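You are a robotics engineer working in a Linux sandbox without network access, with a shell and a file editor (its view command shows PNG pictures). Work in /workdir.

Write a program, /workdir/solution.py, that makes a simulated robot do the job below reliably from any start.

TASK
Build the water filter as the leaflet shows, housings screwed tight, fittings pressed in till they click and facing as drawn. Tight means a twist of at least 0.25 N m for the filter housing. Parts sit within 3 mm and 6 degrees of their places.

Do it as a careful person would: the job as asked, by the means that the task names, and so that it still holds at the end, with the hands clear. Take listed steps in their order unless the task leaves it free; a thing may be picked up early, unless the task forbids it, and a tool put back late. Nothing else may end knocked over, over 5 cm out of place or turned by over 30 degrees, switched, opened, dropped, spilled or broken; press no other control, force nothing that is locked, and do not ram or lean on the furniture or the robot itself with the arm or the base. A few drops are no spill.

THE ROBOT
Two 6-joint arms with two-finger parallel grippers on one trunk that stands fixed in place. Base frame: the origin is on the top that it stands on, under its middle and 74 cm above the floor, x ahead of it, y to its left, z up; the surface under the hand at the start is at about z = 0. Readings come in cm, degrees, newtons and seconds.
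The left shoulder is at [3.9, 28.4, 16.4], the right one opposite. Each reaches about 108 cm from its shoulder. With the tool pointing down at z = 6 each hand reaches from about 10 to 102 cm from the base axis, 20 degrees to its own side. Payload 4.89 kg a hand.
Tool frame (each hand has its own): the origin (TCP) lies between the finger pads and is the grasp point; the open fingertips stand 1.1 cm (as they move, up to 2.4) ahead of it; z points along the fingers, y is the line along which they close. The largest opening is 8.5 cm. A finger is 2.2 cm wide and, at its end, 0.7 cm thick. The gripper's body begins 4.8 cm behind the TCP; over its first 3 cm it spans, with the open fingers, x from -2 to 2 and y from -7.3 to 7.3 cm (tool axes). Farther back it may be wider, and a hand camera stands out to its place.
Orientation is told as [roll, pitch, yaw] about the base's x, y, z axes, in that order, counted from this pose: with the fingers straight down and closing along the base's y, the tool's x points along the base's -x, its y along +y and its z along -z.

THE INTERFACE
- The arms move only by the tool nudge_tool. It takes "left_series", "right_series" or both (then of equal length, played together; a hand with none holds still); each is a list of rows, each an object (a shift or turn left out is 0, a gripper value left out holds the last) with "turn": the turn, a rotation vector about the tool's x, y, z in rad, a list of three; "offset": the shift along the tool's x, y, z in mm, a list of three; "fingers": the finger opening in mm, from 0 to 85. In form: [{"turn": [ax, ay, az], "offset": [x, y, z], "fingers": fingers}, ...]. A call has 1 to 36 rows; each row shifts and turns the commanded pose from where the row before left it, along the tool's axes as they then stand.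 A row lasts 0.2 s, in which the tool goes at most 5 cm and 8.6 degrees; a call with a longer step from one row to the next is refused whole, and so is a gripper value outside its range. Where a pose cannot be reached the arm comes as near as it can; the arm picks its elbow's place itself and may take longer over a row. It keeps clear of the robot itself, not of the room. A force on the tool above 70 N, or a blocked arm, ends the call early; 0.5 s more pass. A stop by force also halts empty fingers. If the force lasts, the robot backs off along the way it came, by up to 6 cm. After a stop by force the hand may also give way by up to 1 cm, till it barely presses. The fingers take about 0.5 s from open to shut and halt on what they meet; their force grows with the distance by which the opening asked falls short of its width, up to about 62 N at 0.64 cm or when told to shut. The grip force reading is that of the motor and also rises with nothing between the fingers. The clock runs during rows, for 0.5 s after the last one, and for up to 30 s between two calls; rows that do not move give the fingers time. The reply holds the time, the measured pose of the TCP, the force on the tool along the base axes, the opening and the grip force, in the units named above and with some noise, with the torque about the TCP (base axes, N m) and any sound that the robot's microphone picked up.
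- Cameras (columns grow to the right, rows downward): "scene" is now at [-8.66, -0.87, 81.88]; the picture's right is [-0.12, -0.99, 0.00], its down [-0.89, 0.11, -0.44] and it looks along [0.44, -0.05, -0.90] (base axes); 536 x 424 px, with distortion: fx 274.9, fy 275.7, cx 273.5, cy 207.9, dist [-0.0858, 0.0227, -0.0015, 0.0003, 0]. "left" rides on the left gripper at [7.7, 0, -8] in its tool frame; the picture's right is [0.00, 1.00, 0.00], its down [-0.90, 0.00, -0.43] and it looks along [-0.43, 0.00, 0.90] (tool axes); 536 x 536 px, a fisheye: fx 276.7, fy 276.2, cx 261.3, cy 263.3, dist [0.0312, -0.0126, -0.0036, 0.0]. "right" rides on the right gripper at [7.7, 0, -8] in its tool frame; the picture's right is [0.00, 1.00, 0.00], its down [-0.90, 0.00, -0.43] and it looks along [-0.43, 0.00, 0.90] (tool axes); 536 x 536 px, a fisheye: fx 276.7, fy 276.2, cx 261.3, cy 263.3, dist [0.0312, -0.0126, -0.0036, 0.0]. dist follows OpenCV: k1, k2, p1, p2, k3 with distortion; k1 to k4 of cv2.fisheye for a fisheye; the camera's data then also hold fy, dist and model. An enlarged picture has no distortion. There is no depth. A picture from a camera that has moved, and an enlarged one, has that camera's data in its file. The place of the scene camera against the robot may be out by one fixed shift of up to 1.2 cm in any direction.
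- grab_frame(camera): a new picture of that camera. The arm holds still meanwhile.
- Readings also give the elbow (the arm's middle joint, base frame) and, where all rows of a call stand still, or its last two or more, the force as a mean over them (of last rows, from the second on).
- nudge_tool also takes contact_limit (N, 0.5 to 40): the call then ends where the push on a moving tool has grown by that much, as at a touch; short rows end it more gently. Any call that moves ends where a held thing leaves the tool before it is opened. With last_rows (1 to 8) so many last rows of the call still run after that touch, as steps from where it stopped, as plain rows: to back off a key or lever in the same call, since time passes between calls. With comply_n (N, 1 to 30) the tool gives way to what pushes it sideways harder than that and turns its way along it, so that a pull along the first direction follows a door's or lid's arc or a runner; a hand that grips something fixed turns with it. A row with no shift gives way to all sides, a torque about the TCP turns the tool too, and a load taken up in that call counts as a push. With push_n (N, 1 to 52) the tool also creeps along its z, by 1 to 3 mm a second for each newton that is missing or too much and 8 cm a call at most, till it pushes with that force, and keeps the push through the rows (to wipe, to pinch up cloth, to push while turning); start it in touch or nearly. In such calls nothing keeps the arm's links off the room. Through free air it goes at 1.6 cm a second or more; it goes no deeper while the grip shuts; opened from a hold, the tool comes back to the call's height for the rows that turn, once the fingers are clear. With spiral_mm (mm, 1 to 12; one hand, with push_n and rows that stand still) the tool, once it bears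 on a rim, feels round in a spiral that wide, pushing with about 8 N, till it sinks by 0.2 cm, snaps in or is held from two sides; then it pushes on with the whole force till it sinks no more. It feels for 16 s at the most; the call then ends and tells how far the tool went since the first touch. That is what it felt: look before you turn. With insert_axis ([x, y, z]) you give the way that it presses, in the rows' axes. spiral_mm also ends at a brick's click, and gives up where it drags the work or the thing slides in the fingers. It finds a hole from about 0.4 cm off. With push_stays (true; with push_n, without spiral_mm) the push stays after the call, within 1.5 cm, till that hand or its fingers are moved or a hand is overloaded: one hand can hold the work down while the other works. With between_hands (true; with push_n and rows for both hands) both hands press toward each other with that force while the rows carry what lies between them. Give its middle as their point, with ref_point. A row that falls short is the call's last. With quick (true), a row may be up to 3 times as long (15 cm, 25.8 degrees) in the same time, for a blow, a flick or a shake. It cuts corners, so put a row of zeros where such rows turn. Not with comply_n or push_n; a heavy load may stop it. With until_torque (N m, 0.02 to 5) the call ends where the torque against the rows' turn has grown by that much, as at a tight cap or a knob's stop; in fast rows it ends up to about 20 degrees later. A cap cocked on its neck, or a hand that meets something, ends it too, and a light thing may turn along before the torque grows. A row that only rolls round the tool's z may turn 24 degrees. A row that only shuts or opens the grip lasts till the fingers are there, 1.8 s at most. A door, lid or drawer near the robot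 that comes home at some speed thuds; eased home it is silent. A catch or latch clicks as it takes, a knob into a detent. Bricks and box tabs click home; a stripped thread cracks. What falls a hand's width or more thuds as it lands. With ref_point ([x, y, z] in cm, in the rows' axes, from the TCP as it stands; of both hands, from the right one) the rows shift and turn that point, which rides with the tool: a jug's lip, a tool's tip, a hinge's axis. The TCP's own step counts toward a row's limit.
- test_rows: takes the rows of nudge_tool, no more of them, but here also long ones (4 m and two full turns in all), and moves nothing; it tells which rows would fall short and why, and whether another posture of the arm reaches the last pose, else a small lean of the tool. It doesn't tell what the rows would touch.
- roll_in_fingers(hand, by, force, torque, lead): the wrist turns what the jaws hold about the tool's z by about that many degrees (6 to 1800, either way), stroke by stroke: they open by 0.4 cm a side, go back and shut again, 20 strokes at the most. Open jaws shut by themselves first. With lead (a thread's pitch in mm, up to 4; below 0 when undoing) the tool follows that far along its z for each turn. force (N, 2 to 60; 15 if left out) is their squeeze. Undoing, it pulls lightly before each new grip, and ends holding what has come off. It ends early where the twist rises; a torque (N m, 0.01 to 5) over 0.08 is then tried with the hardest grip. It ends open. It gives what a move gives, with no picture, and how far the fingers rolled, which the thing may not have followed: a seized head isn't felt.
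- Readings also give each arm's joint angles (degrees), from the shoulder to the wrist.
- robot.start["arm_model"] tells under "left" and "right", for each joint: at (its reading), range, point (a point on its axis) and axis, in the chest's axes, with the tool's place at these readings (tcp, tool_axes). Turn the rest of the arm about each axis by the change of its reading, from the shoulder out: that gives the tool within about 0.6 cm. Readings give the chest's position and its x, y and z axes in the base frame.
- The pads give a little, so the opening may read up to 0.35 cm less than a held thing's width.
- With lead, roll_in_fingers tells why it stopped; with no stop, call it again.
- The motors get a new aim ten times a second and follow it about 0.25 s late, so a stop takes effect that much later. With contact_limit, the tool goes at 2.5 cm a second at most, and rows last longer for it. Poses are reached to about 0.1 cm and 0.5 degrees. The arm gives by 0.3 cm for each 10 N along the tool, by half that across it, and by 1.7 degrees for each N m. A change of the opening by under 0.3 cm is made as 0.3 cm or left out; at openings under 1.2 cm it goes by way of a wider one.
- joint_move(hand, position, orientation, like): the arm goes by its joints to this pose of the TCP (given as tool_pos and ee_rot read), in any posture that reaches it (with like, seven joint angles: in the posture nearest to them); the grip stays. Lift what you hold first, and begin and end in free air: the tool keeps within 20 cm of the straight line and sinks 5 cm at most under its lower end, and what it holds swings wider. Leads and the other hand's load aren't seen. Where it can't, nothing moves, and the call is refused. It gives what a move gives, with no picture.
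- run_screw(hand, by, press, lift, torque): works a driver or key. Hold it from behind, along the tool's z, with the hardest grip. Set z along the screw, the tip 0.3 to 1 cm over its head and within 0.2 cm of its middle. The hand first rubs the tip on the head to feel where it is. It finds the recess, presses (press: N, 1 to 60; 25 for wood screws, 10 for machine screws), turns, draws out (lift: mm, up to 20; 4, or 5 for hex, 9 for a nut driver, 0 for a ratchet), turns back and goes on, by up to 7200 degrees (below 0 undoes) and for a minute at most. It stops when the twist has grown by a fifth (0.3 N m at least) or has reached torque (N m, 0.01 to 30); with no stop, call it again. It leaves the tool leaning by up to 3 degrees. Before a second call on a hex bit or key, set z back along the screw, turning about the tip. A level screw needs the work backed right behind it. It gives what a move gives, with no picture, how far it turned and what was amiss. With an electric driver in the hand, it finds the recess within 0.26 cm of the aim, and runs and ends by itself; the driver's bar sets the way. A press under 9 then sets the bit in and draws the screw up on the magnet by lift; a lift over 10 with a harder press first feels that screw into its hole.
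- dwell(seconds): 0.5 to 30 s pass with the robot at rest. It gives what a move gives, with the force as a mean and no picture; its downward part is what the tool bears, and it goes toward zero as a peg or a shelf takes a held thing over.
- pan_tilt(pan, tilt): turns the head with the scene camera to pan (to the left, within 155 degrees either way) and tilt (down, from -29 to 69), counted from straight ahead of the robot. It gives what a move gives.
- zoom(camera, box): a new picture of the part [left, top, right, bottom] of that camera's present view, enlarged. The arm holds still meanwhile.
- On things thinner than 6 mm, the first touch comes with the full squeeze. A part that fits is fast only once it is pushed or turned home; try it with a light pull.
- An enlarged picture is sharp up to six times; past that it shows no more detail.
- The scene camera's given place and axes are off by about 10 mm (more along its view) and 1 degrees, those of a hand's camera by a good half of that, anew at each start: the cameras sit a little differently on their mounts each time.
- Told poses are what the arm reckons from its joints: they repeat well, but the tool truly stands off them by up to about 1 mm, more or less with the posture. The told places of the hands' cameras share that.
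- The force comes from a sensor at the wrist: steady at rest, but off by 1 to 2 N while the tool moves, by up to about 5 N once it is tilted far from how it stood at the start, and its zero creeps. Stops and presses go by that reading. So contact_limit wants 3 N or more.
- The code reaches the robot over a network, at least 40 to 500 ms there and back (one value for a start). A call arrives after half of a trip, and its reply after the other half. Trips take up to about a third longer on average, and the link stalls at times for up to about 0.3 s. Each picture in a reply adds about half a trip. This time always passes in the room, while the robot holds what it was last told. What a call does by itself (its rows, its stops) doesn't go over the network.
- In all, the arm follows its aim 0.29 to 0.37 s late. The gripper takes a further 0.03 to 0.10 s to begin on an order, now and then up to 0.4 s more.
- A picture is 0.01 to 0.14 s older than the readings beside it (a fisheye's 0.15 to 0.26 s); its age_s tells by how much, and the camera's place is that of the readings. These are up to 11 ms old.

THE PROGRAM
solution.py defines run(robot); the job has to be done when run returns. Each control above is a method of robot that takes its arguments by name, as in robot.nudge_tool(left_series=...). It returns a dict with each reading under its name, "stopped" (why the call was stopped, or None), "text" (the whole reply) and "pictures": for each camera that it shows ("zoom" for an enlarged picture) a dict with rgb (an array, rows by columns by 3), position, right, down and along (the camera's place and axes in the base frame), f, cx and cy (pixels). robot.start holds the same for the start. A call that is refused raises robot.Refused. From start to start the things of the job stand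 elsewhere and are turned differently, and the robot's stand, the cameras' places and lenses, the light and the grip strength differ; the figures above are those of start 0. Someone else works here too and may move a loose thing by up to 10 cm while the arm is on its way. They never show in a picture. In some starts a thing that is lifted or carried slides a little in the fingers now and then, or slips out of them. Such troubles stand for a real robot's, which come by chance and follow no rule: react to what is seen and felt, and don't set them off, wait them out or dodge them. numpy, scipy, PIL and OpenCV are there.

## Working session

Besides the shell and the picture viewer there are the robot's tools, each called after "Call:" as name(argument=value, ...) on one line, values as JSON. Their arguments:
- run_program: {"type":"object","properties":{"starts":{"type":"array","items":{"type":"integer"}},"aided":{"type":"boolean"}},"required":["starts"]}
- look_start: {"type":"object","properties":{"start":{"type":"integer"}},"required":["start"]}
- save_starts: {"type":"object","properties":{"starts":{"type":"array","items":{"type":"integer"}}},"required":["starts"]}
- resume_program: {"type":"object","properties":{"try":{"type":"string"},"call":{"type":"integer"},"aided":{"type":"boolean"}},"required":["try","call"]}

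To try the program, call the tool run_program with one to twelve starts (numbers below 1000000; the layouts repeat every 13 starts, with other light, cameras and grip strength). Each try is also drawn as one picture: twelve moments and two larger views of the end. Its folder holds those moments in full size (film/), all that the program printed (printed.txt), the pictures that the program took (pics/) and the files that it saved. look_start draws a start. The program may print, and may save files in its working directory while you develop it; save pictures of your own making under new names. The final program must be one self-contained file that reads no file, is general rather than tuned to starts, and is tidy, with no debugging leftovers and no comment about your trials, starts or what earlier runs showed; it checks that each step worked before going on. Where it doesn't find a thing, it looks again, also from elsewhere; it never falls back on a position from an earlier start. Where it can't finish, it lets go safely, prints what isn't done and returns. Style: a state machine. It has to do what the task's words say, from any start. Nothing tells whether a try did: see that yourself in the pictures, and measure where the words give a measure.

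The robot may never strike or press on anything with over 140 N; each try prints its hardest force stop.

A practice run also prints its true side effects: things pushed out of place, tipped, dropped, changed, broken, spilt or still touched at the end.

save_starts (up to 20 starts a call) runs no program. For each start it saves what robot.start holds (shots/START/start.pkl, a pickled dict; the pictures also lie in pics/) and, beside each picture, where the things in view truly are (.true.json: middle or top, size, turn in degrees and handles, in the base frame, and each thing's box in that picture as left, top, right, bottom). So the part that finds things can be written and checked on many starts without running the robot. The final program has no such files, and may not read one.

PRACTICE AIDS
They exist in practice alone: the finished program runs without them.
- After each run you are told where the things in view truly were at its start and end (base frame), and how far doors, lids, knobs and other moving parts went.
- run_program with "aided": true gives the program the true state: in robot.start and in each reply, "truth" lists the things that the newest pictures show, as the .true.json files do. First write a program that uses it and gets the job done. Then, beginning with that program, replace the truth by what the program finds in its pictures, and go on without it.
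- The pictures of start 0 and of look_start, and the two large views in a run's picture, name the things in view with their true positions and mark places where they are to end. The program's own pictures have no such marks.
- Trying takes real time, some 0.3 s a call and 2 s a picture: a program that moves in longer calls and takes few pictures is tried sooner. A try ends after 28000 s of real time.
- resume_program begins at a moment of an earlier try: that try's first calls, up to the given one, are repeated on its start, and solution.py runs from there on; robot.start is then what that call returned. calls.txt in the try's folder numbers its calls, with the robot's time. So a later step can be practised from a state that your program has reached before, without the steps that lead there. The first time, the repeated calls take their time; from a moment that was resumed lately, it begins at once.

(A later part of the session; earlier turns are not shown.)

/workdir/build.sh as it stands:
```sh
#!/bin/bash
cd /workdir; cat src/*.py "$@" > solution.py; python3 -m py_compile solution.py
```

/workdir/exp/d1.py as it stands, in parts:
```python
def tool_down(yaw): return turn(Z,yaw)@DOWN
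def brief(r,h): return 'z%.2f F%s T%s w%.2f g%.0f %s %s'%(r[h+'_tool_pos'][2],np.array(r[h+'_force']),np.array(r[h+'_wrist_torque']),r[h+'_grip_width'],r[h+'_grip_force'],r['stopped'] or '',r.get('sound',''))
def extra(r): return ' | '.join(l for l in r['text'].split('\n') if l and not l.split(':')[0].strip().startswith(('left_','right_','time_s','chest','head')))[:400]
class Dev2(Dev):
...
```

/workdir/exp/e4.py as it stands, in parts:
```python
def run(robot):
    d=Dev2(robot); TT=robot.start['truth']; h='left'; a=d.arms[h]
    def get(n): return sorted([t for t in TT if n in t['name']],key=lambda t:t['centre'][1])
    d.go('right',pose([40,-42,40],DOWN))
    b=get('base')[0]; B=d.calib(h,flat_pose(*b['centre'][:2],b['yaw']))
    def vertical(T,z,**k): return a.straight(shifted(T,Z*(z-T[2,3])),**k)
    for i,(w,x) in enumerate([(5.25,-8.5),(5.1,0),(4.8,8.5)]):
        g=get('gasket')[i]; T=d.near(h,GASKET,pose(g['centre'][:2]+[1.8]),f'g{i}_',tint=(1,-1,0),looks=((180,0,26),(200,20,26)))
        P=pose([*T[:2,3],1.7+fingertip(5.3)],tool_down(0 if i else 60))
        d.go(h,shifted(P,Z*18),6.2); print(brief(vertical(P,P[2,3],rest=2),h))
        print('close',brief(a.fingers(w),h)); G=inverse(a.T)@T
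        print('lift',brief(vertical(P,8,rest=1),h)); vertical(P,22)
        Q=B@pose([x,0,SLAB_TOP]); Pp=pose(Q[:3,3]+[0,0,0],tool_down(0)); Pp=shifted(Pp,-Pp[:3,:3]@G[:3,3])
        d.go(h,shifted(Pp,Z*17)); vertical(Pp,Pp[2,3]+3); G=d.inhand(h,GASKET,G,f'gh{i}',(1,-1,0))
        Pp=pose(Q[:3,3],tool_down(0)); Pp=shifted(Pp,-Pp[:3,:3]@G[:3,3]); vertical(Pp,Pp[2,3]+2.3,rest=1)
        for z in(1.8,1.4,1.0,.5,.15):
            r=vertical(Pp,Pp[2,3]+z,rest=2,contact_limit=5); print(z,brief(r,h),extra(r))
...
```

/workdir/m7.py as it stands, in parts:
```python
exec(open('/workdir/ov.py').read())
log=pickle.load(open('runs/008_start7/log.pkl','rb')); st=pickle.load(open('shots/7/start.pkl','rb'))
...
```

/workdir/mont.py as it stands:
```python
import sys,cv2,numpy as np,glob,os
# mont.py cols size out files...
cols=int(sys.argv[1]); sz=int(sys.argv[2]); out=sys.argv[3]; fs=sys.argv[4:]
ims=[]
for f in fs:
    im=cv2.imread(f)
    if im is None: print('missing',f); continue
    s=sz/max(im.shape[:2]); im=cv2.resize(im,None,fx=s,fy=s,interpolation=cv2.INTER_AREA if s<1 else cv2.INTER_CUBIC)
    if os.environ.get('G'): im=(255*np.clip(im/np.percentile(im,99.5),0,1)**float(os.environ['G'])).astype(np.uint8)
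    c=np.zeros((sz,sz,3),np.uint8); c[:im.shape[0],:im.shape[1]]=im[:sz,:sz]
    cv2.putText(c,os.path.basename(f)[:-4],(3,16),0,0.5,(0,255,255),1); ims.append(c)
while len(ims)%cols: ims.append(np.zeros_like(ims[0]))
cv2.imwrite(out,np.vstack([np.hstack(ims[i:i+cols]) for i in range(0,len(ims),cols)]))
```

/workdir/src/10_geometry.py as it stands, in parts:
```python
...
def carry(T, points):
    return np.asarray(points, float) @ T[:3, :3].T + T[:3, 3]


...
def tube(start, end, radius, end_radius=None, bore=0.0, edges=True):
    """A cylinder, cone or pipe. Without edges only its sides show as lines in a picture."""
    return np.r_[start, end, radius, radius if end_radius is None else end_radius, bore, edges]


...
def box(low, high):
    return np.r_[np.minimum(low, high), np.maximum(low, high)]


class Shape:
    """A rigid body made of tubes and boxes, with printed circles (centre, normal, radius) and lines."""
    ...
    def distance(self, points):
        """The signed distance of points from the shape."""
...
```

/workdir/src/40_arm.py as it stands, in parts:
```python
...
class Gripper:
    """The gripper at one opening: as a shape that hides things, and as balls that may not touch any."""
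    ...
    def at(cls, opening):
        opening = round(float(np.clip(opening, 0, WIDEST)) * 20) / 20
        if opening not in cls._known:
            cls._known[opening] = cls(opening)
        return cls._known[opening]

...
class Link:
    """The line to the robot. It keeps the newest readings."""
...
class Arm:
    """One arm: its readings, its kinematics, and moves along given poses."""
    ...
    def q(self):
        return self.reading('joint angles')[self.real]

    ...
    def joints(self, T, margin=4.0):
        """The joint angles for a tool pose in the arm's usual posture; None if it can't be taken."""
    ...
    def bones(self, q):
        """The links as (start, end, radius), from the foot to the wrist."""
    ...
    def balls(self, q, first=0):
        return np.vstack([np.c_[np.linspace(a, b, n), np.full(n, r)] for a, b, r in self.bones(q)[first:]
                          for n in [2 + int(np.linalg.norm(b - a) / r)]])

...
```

```bash
cd /workdir; cat > selfc.py <<'E'
exec(open('/workdir/ov.py').read())
import re,collections
out=pickle.load(open('runs/011_start11/self.pkl','rb'))
class R: start=pickle.load(open('shots/11/start.pkl','rb'))
link=Link(R); arms={h:Arm(link,h) for h in('left','right')}
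MAST=Shape([tube((0,0,0),(0,0,4.3),5.2),tube((1.5,0,12),(-10,0,80),2.2)],[box((-8,-3.3,4),(5,3.3,12))])
bad=[o for o in out if 'every row' not in o[2]]; print(len(bad),len(out))
for o in bad[:5]: print(o[2][:500])
print(collections.Counter(re.sub(r'[\d.]+','#',re.search(r'\((.*?)[;)]',o[2]).group(1)) for o in bad))
def gaps(h,T,oq):
    a=arms[h]; q=a.joints(T,-6); g=Gripper.at(8.5).balls; gb=np.c_[carry(T,g[:,:3]),g[:,3]]; bn=a.bones(q)
    def seg(B,b):
        p,e,r=b; d=e-p; t=np.clip((B[:,:3]-p)@d/(d@d),0,1); return (np.linalg.norm(B[:,:3]-p-t[:,None]*d,axis=1)-r-B[:,3]).min()
    wr=a.balls(q,5); al=np.vstack([gb,a.balls(q,2)])
    ob=arms['left' if h=='right' else 'right'].bones(oq)
    return [seg(gb,bn[k]) for k in(0,1,2,4)]+[min(seg(wr,bn[k]) for k in(0,1,2)),(MAST.distance(al[:,:3])-al[:,3]).min(),min(seg(al,b) for b in ob),abs(q[2])]
F=[];OK=[]
for h,P,text,oq in out:
    k=int(re.search(r'rows? (\d+)',text).group(1))-1 if 'every row' not in text else None
    if k is not None: F.append(gaps(h,P[k],oq)+[k,float(re.search(r'short by ([\d.]+)',text).group(1))])
    if k is None or k>0: OK.append(gaps(h,P[-1 if k is None else k-1],oq))
F=np.array(F);OK=np.array(OK); np.set_printoptions(precision=1)
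print('base shoulder upper forearm | wrist mast other q2')
print('ok min',OK.min(0),OK.max(0)[-1]); 
w=F[:,:7].argmin(1)
for k in range(7): print(k,np.sort(F[w==k,k]))
print(F[F[:,:7].min(1)>2.5])
for k in range(7): print('ok',k,np.sort(OK[:,k])[:12])
E
python3 selfc.py
```

```text
54 520
left hand would fall short: row 29, 30, 31, 32, 33, 34, 35, 36 (row 29: the arm would meet the robot's body; short by 1.3 cm and 0.0 degrees; no clear posture reaches the last pose from here; it does with the tool turned by [-2.0, 27.0, -12.0] degrees about the base axes)
left hand would fall short: row 30, 31, 32, 33, 34, 35, 36 (row 30: the arm would meet the robot's body; short by 1.2 cm and 2.0 degrees; no clear posture reaches the last pose from here; it does with the tool turned by [2.0, 15.0, 0.0] degrees about the base axes)
left hand would fall short: row 36 (row 36: the arm would meet the robot's body; short by 0.4 cm and 0.0 degrees; no clear posture reaches the last pose from here; it does with the tool turned by [-13.0, -7.0, 0.0] degrees about the base axes)
left hand would fall short: row 33, 34, 35, 36 (row 33: the arm would meet the robot's body; short by 0.7 cm and 1.0 degrees; no clear posture reaches the last pose from here; it does with the tool turned by [13.0, 8.0, -1.0] degrees about the base axes)
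left hand would fall short: row 30, 31, 32, 33, 34, 35, 36 (row 30: the arm would meet the robot's body; short by 0.8 cm and 0.0 degrees; no clear posture reaches the last pose from here)
Counter({"row #: the arm would meet the robot's body": 45, 'row #: the arm would meet the other arm': 9})
base shoulder upper forearm | wrist mast other q2
ok min [ 1.1  0.1  2.1 -0.2  2.1 -4.9  0.1 61.2] 159.13695397776587
0 [0.4 1.9]
1 [-1.1 -0.3 -0.2  0.1  0.1  0.4  0.5  0.6  0.6  0.7  0.7  0.7  0.8  1.1  1.2  1.3  1.3  1.4  1.6]
2 []
3 [-0.1]
4 [1.8]
5 [-5.5 -5.1 -4.3 -3.9 -3.4 -3.2 -3.2 -3.1 -2.7 -2.6 -2.5 -2.4 -2.4 -2.2 -2.2 -2.1 -2.  -1.  -0.5  0.8  1.9  2.   3.8]
6 [-1.3 -1.2 -0.3 -0.1  0.3  1.1  1.3  1.8]
[[ 10.    7.7   9.5   7.7  20.2   3.8  24.  126.4  34.    0.4]]
ok 0 [1.1 1.5 2.5 2.7 2.9 4.4 4.6 4.7 5.  5.  5.2 5.4]
ok 1 [0.1 0.9 1.  1.2 1.3 1.4 1.4 1.5 1.6 1.6 1.6 1.6]
ok 2 [2.1 2.2 2.3 2.4 2.4 2.5 2.6 2.6 2.6 2.7 2.7 2.8]
ok 3 [-0.2  1.6  1.6  1.7  1.9  2.   2.1  2.3  2.3  2.4  3.   3. ]
ok 4 [2.1 2.3 2.4 2.6 2.7 3.1 3.2 3.2 3.5 4.1 4.3 4.4]
ok 5 [-4.9 -4.6 -3.8 -3.6 -3.1 -3.  -3.  -3.  -3.  -2.9 -2.7 -2.6]
ok 6 [0.1 0.3 0.3 0.7 1.4 1.9 2.2 2.7 2.7 2.8 3.  3.1]
```

```bash
cd /workdir; cat >> selfc.py <<'E'
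print('----')
def near(h,T):
    a=arms[h]; q=a.joints(T,-6); g=Gripper.at(8.5).balls; al=np.vstack([np.c_[carry(T,g[:,:3]),g[:,3]],a.balls(q,2)]); return al,len(g)
FF=[];OO=[]
for h,P,text,oq in out:
    k=int(re.search(r'rows? (\d+)',text).group(1))-1 if 'every row' not in text else None
    if k is not None:
        g=gaps(h,P[k],oq)
        if np.argmin(g[:7])==5:
            al,n=near(h,P[k]); i=(MAST.distance(al[:,:3])-al[:,3]).argmin(); print('F',round(g[5],1),al[i],'grip' if i<n else 'arm'); FF.append(al)
    if k is None or k>0: OO.append(near(h,P[-1 if k is None else k-1])[0])
from scipy.optimize import minimize
OO=[o for o in OO if (MAST.distance(o[:,:3])-o[:,3]).min()<6]
def mk(p): return Shape([tube((0,0,0),(0,0,p[0]),p[1]),tube((p[2],0,10),(p[3],0,80),p[4])],[box((-8,-p[5],4),(p[6],p[5],p[7]))])
def cost(p):
    M=mk(p); return sum(max((M.distance(o[:,:3])-o[:,3]).min(),0)**2 for o in FF)+sum(min((M.distance(o[:,:3])-o[:,3]).min(),0)**2 for o in OO)
r=minimize(cost,[4.3,5.2,-1,-10,2,3.3,4,12],method='Powell',options=dict(maxiter=8)); print(r.x,r.fun); M=mk(r.x)
print(np.sort([(M.distance(o[:,:3])-o[:,3]).min() for o in FF]),np.sort([(M.distance(o[:,:3])-o[:,3]).min() for o in OO])[:15])
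E
python3 selfc.py | sed -n '/----/,$p'
```

```text
----
F -3.1 [ 1.   1.1 15.3  1.9] grip
F -4.3 [-0.2  2.  30.9  4.6] arm
F 1.9 [-9.7  8.6 41.6  6.5] arm
F 0.8 [-8.   8.4 42.4  6.5] arm
F -1.0 [ 5.6  3.4 12.   1.6] grip
F -2.4 [2.6 0.3 8.9 0. ] grip
F -2.7 [-1.6  5.7 41.4  6.5] arm
F -5.1 [-0.8 -0.8 34.3  4.6] arm
F -2.2 [ 2.6 -1.7 10.4  0.7] grip
F 2.0 [ 3.  -1.7 54.7  4.6] arm
F -2.6 [-1.7  5.8 41.5  6.5] arm
F -2.2 [-0.4 -1.5 15.8  1.9] grip
F -2.4 [ 0.9  0.4 15.4  0.7] grip
F -5.5 [-3.6 -0.8 48.   4.6] arm
F -3.9 [-1.1  0.2 26.5  1.9] grip
F -0.5 [-0.3 -6.3 22.4  4.6] arm
F 3.8 [-12.6  -8.3  39.1   6.5] arm
F -3.2 [ 0.4  0.9 18.6  1.9] grip
F -3.2 [-2.3 -0.8 31.1  1.9] grip
F -3.4 [-2.4 -3.2 42.9  4.6] arm
F -2.0 [ 1.2 -4.  29.5  4.6] arm
F -2.1 [ 1.6 -0.6 14.3  0.7] grip
F -2.5 [ 0.4 -0.3 17.4  0.7] grip
[  4.9   5.   -4.1 -10.5   2.6   1.3   2.6  13.3] 32.92238910503292
[-3.1 -1.8 -1.5 -1.3 -1.3 -1.  -0.8 -0.7 -0.6 -0.4 -0.2 -0.1 -0.1 -0.  -0.   0.   0.1  0.2  0.8  0.9  0.9  1.   4.1] [-2.5 -1.6 -1.6 -0.9 -0.8 -0.2 -0.1 -0.1 -0.1 -0.1 -0.   0.1  0.2  0.3  0.3]
```

```bash
cd /workdir
python3 - <<'E'
s=open('/workdir/exp/d1.py').read()
s=s.replace("startswith(('left_','right_','time_s','chest','head'))","startswith(('left_','right_','time_s','chest','head','left joints','right joints'))")
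open('/workdir/exp/d1.py','w').write(s)
s=open('/workdir/exp/e4.py').read()
s=s.replace("[(5.25,-8.5),(5.1,0),(4.8,8.5)]","[(5.12,-8.5),(5.0,0),(4.7,8.5)]").replace("tool_down(0 if i else 60)","tool_down(90)").replace("looks=((180,0,26),(200,20,26))","looks=((250,0,26),(280,20,26))").replace("1.7+fingertip","1.6+fingertip")
open('/workdir/exp/e4.py','w').write(s)
E
./build.sh exp/d0.py exp/d1.py exp/e4.py
```

```text
(no output)
```

Call:
run_program(starts=[11], aided=true)

```text
start 11: the program ran to its end; ended at 221 s after 151 calls; force stops 0; side effects: none; picture: runs/012_start11/film.png
truly, at the start (base frame, cm): water filter base middle [23.9, -3.1, 2.5], turned 22.0 degrees; red gasket middle [24.2, 41.3, 2.1], turned -90.0 degrees; white filter cartridge middle [41.0, 35.8, 5.3], turned -121.0 degrees; blue cartridge plug middle [35.8, 37.2, 2.2], turned 176.0 degrees; red gasket middle [24.2, 33.5, 2.1], turned -90.0 degrees; black filter cartridge middle [40.8, 26.8, 5.3], turned 1.0 degrees; blue cartridge plug middle [40.3, 19.8, 1.2], turned 43.0 degrees; red gasket middle [24.2, 25.7, 2.1], turned -90.0 degrees; green filter cartridge middle [34.1, 24.2, 5.3], turned -97.0 degrees; blue cartridge plug middle [38.3, 46.5, 1.2], turned -67.0 degrees; spout collar middle [24.2, -38.0, 2.3], turned -90.0 degrees; filter housing middle [39.8, -22.1, 6.0], turned -90.0 degrees; filter housing middle [39.8, -30.5, 6.0], turned -90.0 degrees; filter housing middle [36.1, -39.8, 3.7], turned 91.0 degrees; inlet elbow middle [24.2, -23.4, 3.5], turned -90.0 degrees; pressure gauge middle [24.2, -30.5, 4.4], turned -90.0 degrees
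truly, at the end (base frame, cm): water filter base middle [23.9, -3.1, 2.5], turned 22.0 degrees; red gasket middle [24.2, 41.3, 2.1], turned -90.0 degrees; white filter cartridge middle [16.1, -6.3, 7.5], turned 180.0 degrees; blue cartridge plug middle [35.8, 37.2, 2.2], turned 176.0 degrees; red gasket middle [24.2, 33.5, 2.1], turned -90.0 degrees; black filter cartridge middle [23.9, -3.1, 7.5], turned -59.0 degrees; blue cartridge plug middle [40.3, 19.8, 1.2], turned 43.0 degrees; red gasket middle [24.2, 25.7, 2.1], turned -90.0 degrees; green filter cartridge middle [33.8, 16.1, 1.7], turned 61.0 degrees; blue cartridge plug middle [38.3, 46.5, 1.2], turned -67.0 degrees; spout collar middle [24.2, -38.0, 2.3], turned -90.0 degrees; filter housing middle [39.8, -22.1, 6.0], turned -90.0 degrees; filter housing middle [39.8, -30.5, 6.0], turned -90.0 degrees; filter housing middle [36.1, -39.8, 3.7], turned 91.0 degrees; inlet elbow middle [24.2, -23.4, 3.5], turned -90.0 degrees; pressure gauge middle [24.2, -30.5, 4.4], turned -90.0 degrees
 -0.004] (np.float64(0.8712197687080133), np.float64(0.7624309392265194))
1.7 1.67 z12.39 F[-0.7 -0.1  0.7] T[ 0.02 -0.04  0.02] w3.28 g16   
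1.3 1.26 z11.98 F[-1.6  0.7  0.9] T[-0.1  -0.14  0.02] w3.28 g16   
1.0 0.94 z11.66 F[-0.6  0.3  0. ] T[-0.03 -0.02  0.02] w3.28 g16   
0.5 0.49 z11.21 F[-0.8 -0.2 -0.1] T[ 0.06 -0.07  0.02] w3.28 g16   
0.15 0.15 z10.87 F[-0.7  0.3  0.5] T[ 0.   -0.05  0.02] w3.28 g16   
-0.1 0.10 z10.82 F[-2.3  1.8  7.8] T[ 0.06 -0.1   0.03] w3.28 g17   
-0.4 0.10 z10.82 F[-4.9  3.1 13.8] T[0.11 0.04 0.02] w3.28 g16   
c1_ [40.75 26.75  1.  ] tilt 0.3 yaw -0.0 (np.float64(0.8405769199087125), np.float64(1.0))
close z8.67 F[-0.7  0.2  0.1] T[ 0.01 -0.09  0.01] w3.28 g22  
lift z23.99 F[-0.4 -0.2  0.1] T[ 0.05 -0.06 -0.01] w3.28 g21  
ch1 shift [ 0.041  0.16  -0.083] turn [-0.241 -0.148  0.001] (np.float64(0.8521125614296152), np.float64(0.8453038674033149))
1.7 1.74 z12.53 F[-3.8  0.5  3.2] T[0.06 0.06 0.02] w3.28 g22   
1.3 1.29 z12.08 F[-1.4  0.3  0. ] T[0.01 0.02 0.01] w3.28 g21   
1.0 0.95 z11.74 F[-0.9  0.5  0. ] T[-0.02 -0.1   0.02] w3.28 g21   
0.5 0.47 z11.26 F[-0.7  0.6  0.3] T[-0.01 -0.03  0.01] w3.28 g21   
0.15 0.12 z10.91 F[-1.   0.5 -0.2] T[ 0.   -0.01  0.02] w3.28 g21   
-0.1 0.10 z10.89 F[-1.8  1.4  5.5] T[0.06 0.   0.02] w3.28 g22   
-0.4 0.10 z10.89 F[-3.2  3.3 13.5] T[ 0.12 -0.01  0.02] w3.28 g22   
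c2_ [34.04 24.19  1.01] tilt 0.3 yaw 0.0 (np.float64(0.8127876152673118), np.float64(1.0))
close z8.65 F[-0.4  0.3  0.2] T[-0.02 -0.04  0.03] w3.36 g43  
lift z24.02 F[-0.1  0.7 -0.7] T[-0.08 -0.02  0.  ] w3.36 g43  
ch2 shift [ 0.008  0.095 -0.059] turn [-0.05  -0.213  0.001] (np.float64(0.8766697824359658), np.float64(0.9613259668508287))
1.7 1.85 z12.64 F[-0.6  0.6  3.3] T[ 0.02 -0.03  0.03] w3.36 g43   
1.3 1.85 z12.64 F[-2.8  2.9 13.4] T[0.04 0.03 0.02] w3.36 g43   
1.0 1.85 z12.64 F[-4.3  4.3 21. ] T[0.09 0.07 0.02] w3.36 g43   
0.5 1.63 z12.42 F[-4.8  4.3 28.7] T[ 0.09  0.1  -0.1 ] w3.33 g43   
0.15 1.24 z12.03 F[-5.8  4.1 27.8] T[ 0.06  0.14 -0.1 ] w3.28 g41   
-0.1 1.24 z12.03 F[-6.7  4.9 33.3] T[ 0.09  0.18 -0.06] w3.28 g41   
-0.4 0.80 z11.59 F[-0.5 -0.2  1.5] T[ 0.01 -0.08  0.02] w3.28 g40 stopped in row 3 (left hand): the force on the tool changed by as much as was asked; the commanded pose now lies on the row's line, as far along as the tool got  stopped in row 3 (left hand): the force on the tool changed by as much as was asked; the commanded pose now lies on the row's line, as far along as the tool got
```

```bash
cd /workdir; R=runs/012_start11; head -45 $R/printed.txt | cut -c1-200; G=0.7 python3 mont.py 5 320 v/a.png $R/g[hpq]0.png $R/g[hpq]1.png $R/g[hpq]2.png $R/c[hq]?.png
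```

```text
calib left [23.95 -3.15  0.  ] tilt 0.0 yaw 21.5 [ 0.045 -0.05   0.074] [-0.304  0.271  1.066] (np.float64(0.8557430394085784), np.float64(1.0))
g0_ [24.14 25.6   1.81] tilt 0.6 yaw -0.0 (np.float64(0.8383302398631127), np.float64(1.0))
z3.68 F[-0.4  0.3  0.9] T[-0.02 -0.06  0.02] w6.24 g0  
close z3.68 F[-0.3  0.6  0.7] T[-0.06 -0.04  0.02] w5.21 g1  
lift z8.01 F[0.1 0.1 0. ] T[0.01 0.01 0.  ] w5.12 g0  
gh0 shift [ 0.025 -0.003 -0.016] turn [-0.025 -2.202 -0.004] (np.float64(0.19421534278706487), np.float64(0.9152542372881356))
1.8 z6.87 F[ 0.  -0.1  0.3] T[ 0.02 -0.02  0.02] w5.12 g0   
1.4 z6.46 F[-0.1  0.1  0.5] T[ 0.   -0.01  0.02] w5.12 g0   
1.0 z6.05 F[0.  0.3 0.3] T[-0.03 -0.01  0.01] w5.12 g0   
0.5 z5.62 F[-0.2  0.1  0.9] T[ 0.   -0.04  0.03] w5.12 g0   
0.15 z5.30 F[-0.6  0.   1.1] T[ 0.03 -0.09  0.02] w5.12 g0   
z5.18 F[-0.5  0.2  0.9] T[ 0.   -0.07  0.02] w6.44 g0  
go None [ 9.463 -1.326  3.365] [-0.737 -5.586 18.591] [-19.  -49.7 140.2  77.7  74.5  30.6] [-46.272 -42.829 138.985  72.434  79.971  21.617] time_s: 59.0
left_tool_pos: [23.22, 26.93, 18.57]
left_ee_rot: [-6.8, 18.9, 50.3]
left_force: [0.3, 0.3, 1.4]
left_wrist_torque: [0.07, 0.01, 0.0]
left_grip_width: 6.44
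left_grip_force: 0.0
left_joint
g1_ [24.16 33.4   1.83] tilt 0.4 yaw -0.0 (np.float64(0.7534384452328986), np.float64(0.8893528183716075))
z14.49 F[-0.4  0.5  0.7] T[-0.07 -0.05  0.01] w6.13 g0  
close z14.49 F[-0.3  0.7  0.8] T[-0.09 -0.03  0.02] w5.04 g0  
lift z12.75 F[-0.3  0.2  0.3] T[-0.02 -0.05  0.  ] w5.04 g0  
gh1 shift [-0.016 -0.004  0.002] turn [-0.024 -0.115  0.   ] (np.float64(0.13723694452348853), np.float64(1.0))
1.8 z17.79 F[ 0.  -0.3  1. ] T[0.06 0.   0.01] w5.04 g0   
1.4 z17.34 F[-0.4  0.3  0.5] T[-0.03 -0.07  0.03] w5.04 g0   
1.0 z16.99 F[-0.6  0.4  0.6] T[-0.05 -0.07  0.02] w5.04 g0   
0.5 z16.46 F[-0.3  0.3  0.8] T[-0.02 -0.03  0.02] w5.04 g0   
0.15 z16.14 F[-0.3  0.  -0.3] T[ 0.02 -0.05  0.01] w5.04 g0   
z16.14 F[-0.3 -0.1 -0.1] T[ 0.03 -0.05  0.02] w6.44 g0  
go None [12.164 -4.255  4.373] [-0.875 -7.098 18.948] [-28.1 -48.2 139.   77.   77.5  21.5] [-59.278 -36.324 136.662  75.087  85.383   9.688] time_s: 91.8
left_tool_pos: [24.99, 31.03, 18.83]
left_ee_rot: [-6.5, 17.4, 50.1]
left_force: [0.0, 0.1, 1.3]
left_wrist_torque: [0.07, -0.01, 0.02]
left_grip_width: 6.44
left_grip_force: 0.0
left_joi
go None [ 8.203  0.978 -0.27 ] [-3.85  13.593 47.753] [-28.5 -48.4 139.   76.9  77.6  21.6] [-46.613 -59.662 142.936  79.906  85.469  53.255] time_s: 93.0
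left_tool_pos: [25.0, 31.13, 18.84]
left_ee_rot: [-6.4, 17.3, 50.6]
left_force: [-0.1, 0.7, 1.2]
left_wrist_torque: [-0.01, -0.03, 0.03]
left_grip_width: 6.44
```

View /workdir/v/a.png

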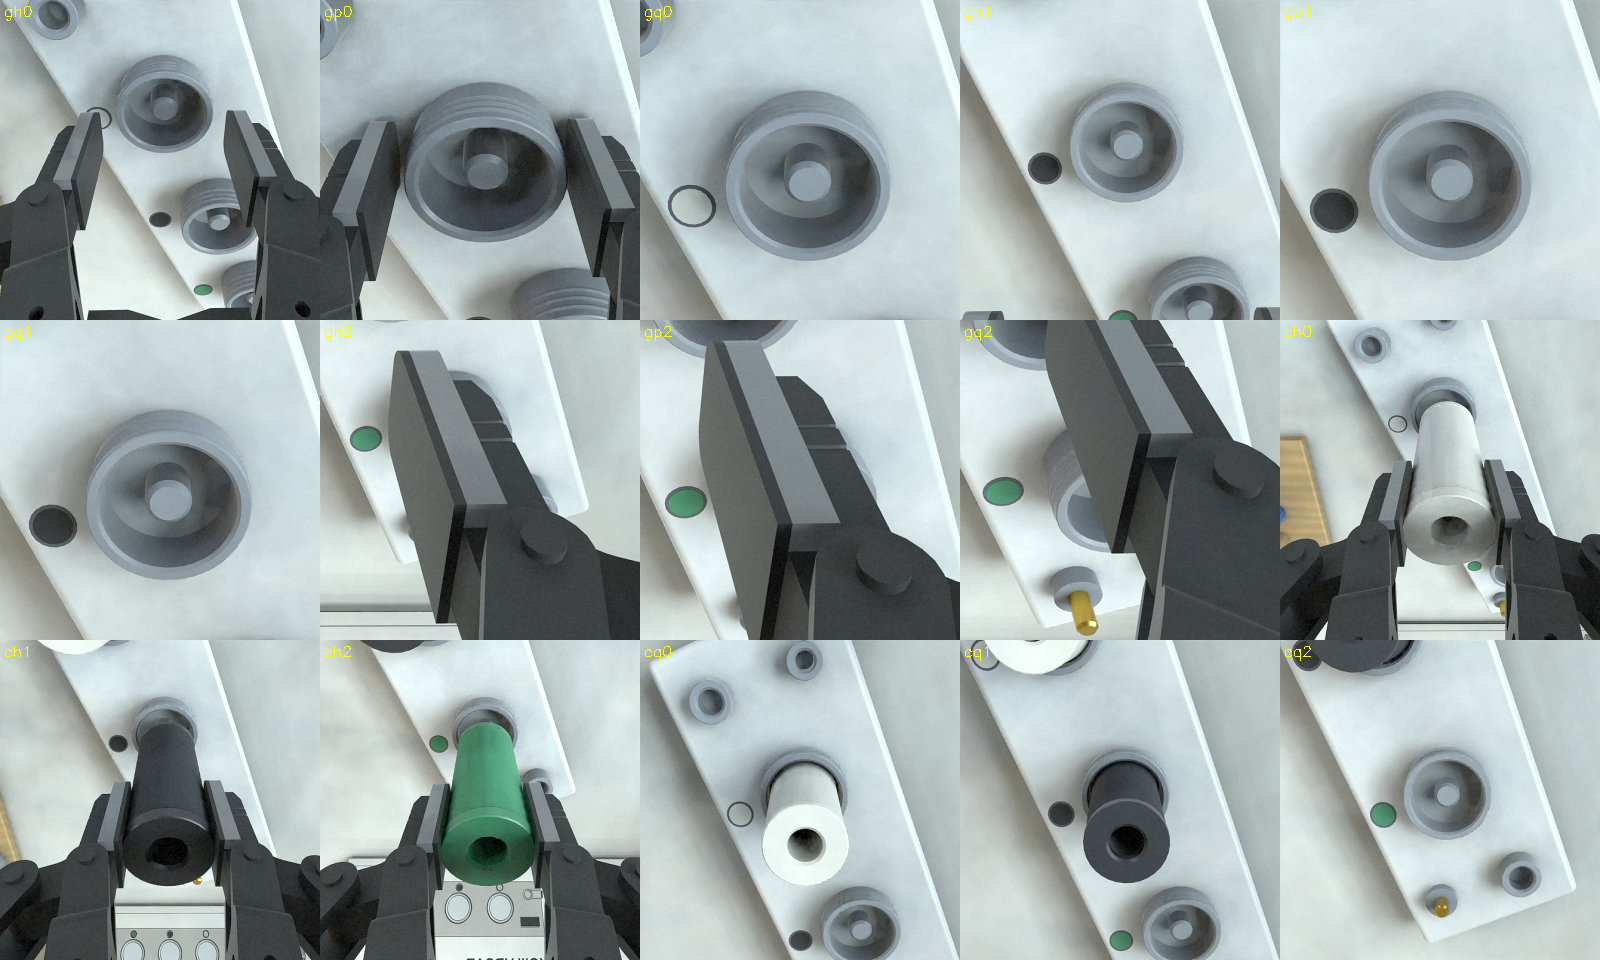

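```bash
cd /workdir
cat > /tmp/t.py <<'E'
exec(open('/workdir/ov.py').read())
class R: start=pickle.load(open('/workdir/shots/11/start.pkl','rb'))
link=Link(R); a=Arm(link,'left'); T=a.T
t=time.time()
for i in range(300): q=a.joints(T)
print((time.time()-t)/300); t=time.time()
for i in range(300): a.balls(q)
print((time.time()-t)/300); print(a.limits,a.zero,a.points,a.axes,a.home,a.wrist,len(Gripper.at(3).balls),len(a.balls(q)))
E
python3 /tmp/t.py; grep -n "go None\|^close\|^z" runs/012_start11/printed.txt | cut -c1-120 | tail -12
```

```text
0.0002952917416890462
0.00024402141571044922
[[-170.  170.]
 [ -95.  112.]
 [   2.  164.]
 [ -66.  273.]
 [-170.  170.]
 [-175.  175.]] [ 8.01 -1.68 89.53 87.83 89.98  8.04] [[ 6.   41.98 16.39]
 [ 4.08 28.31 16.39]
 [ 4.67 41.46 58.88]
 [43.46 36.   60.34]
 [41.69 23.43 60.34]
 [51.59 22.03 50.34]] [[ 0.     0.    -1.   ]
 [ 0.139  0.99   0.   ]
 [ 0.139  0.99   0.   ]
 [-0.139 -0.99   0.   ]
 [ 0.99  -0.139 -0.   ]
 [ 0.     0.     1.   ]] [[-1.    -0.001 -0.    51.58 ]
 [-0.     1.    -0.    22.03 ]
 [ 0.001 -0.    -1.    36.13 ]
 [ 0.     0.     0.     1.   ]] [51.595 22.033 60.335] 207 38
22:z14.49 F[-0.4  0.5  0.7] T[-0.07 -0.05  0.01] w6.13 g0  
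23:close z14.49 F[-0.3  0.7  0.8] T[-0.09 -0.03  0.02] w5.04 g0  
31:z16.14 F[-0.3 -0.1 -0.1] T[ 0.03 -0.05  0.02] w6.44 g0  
32:go None [12.164 -4.255  4.373] [-0.875 -7.098 18.948] [-28.1 -48.2 139.   77.   77.5  21.5] [-59.278 -36.324 136.662 
40:go None [ 8.203  0.978 -0.27 ] [-3.85  13.593 47.753] [-28.5 -48.4 139.   76.9  77.6  21.6] [-46.613 -59.662 142.936 
49:go None [10.03  -0.742  2.804] [-0.009 18.37  38.065] [-28.1 -48.3 139.   77.2  77.9  22. ] [-44.876 -58.214 137.809 
57:z18.72 F[-0.1  0.9  1.2] T[-0.03 -0.03  0.04] w6.13 g0  
58:close z18.72 F[0.1 0.7 1.3] T[-0.01 -0.01  0.03] w4.73 g0  
66:z16.50 F[-0.1  0.2  0.6] T[ 0.   -0.02  0.02] w6.44 g0  
68:close z8.60 F[ 0.1 -0.1  0.8] T[0.05 0.03 0.02] w3.28 g16  
79:close z8.67 F[-0.7  0.2  0.1] T[ 0.01 -0.09  0.01] w3.28 g22  
90:close z8.65 F[-0.4  0.3  0.2] T[-0.02 -0.04  0.03] w3.36 g43  
```

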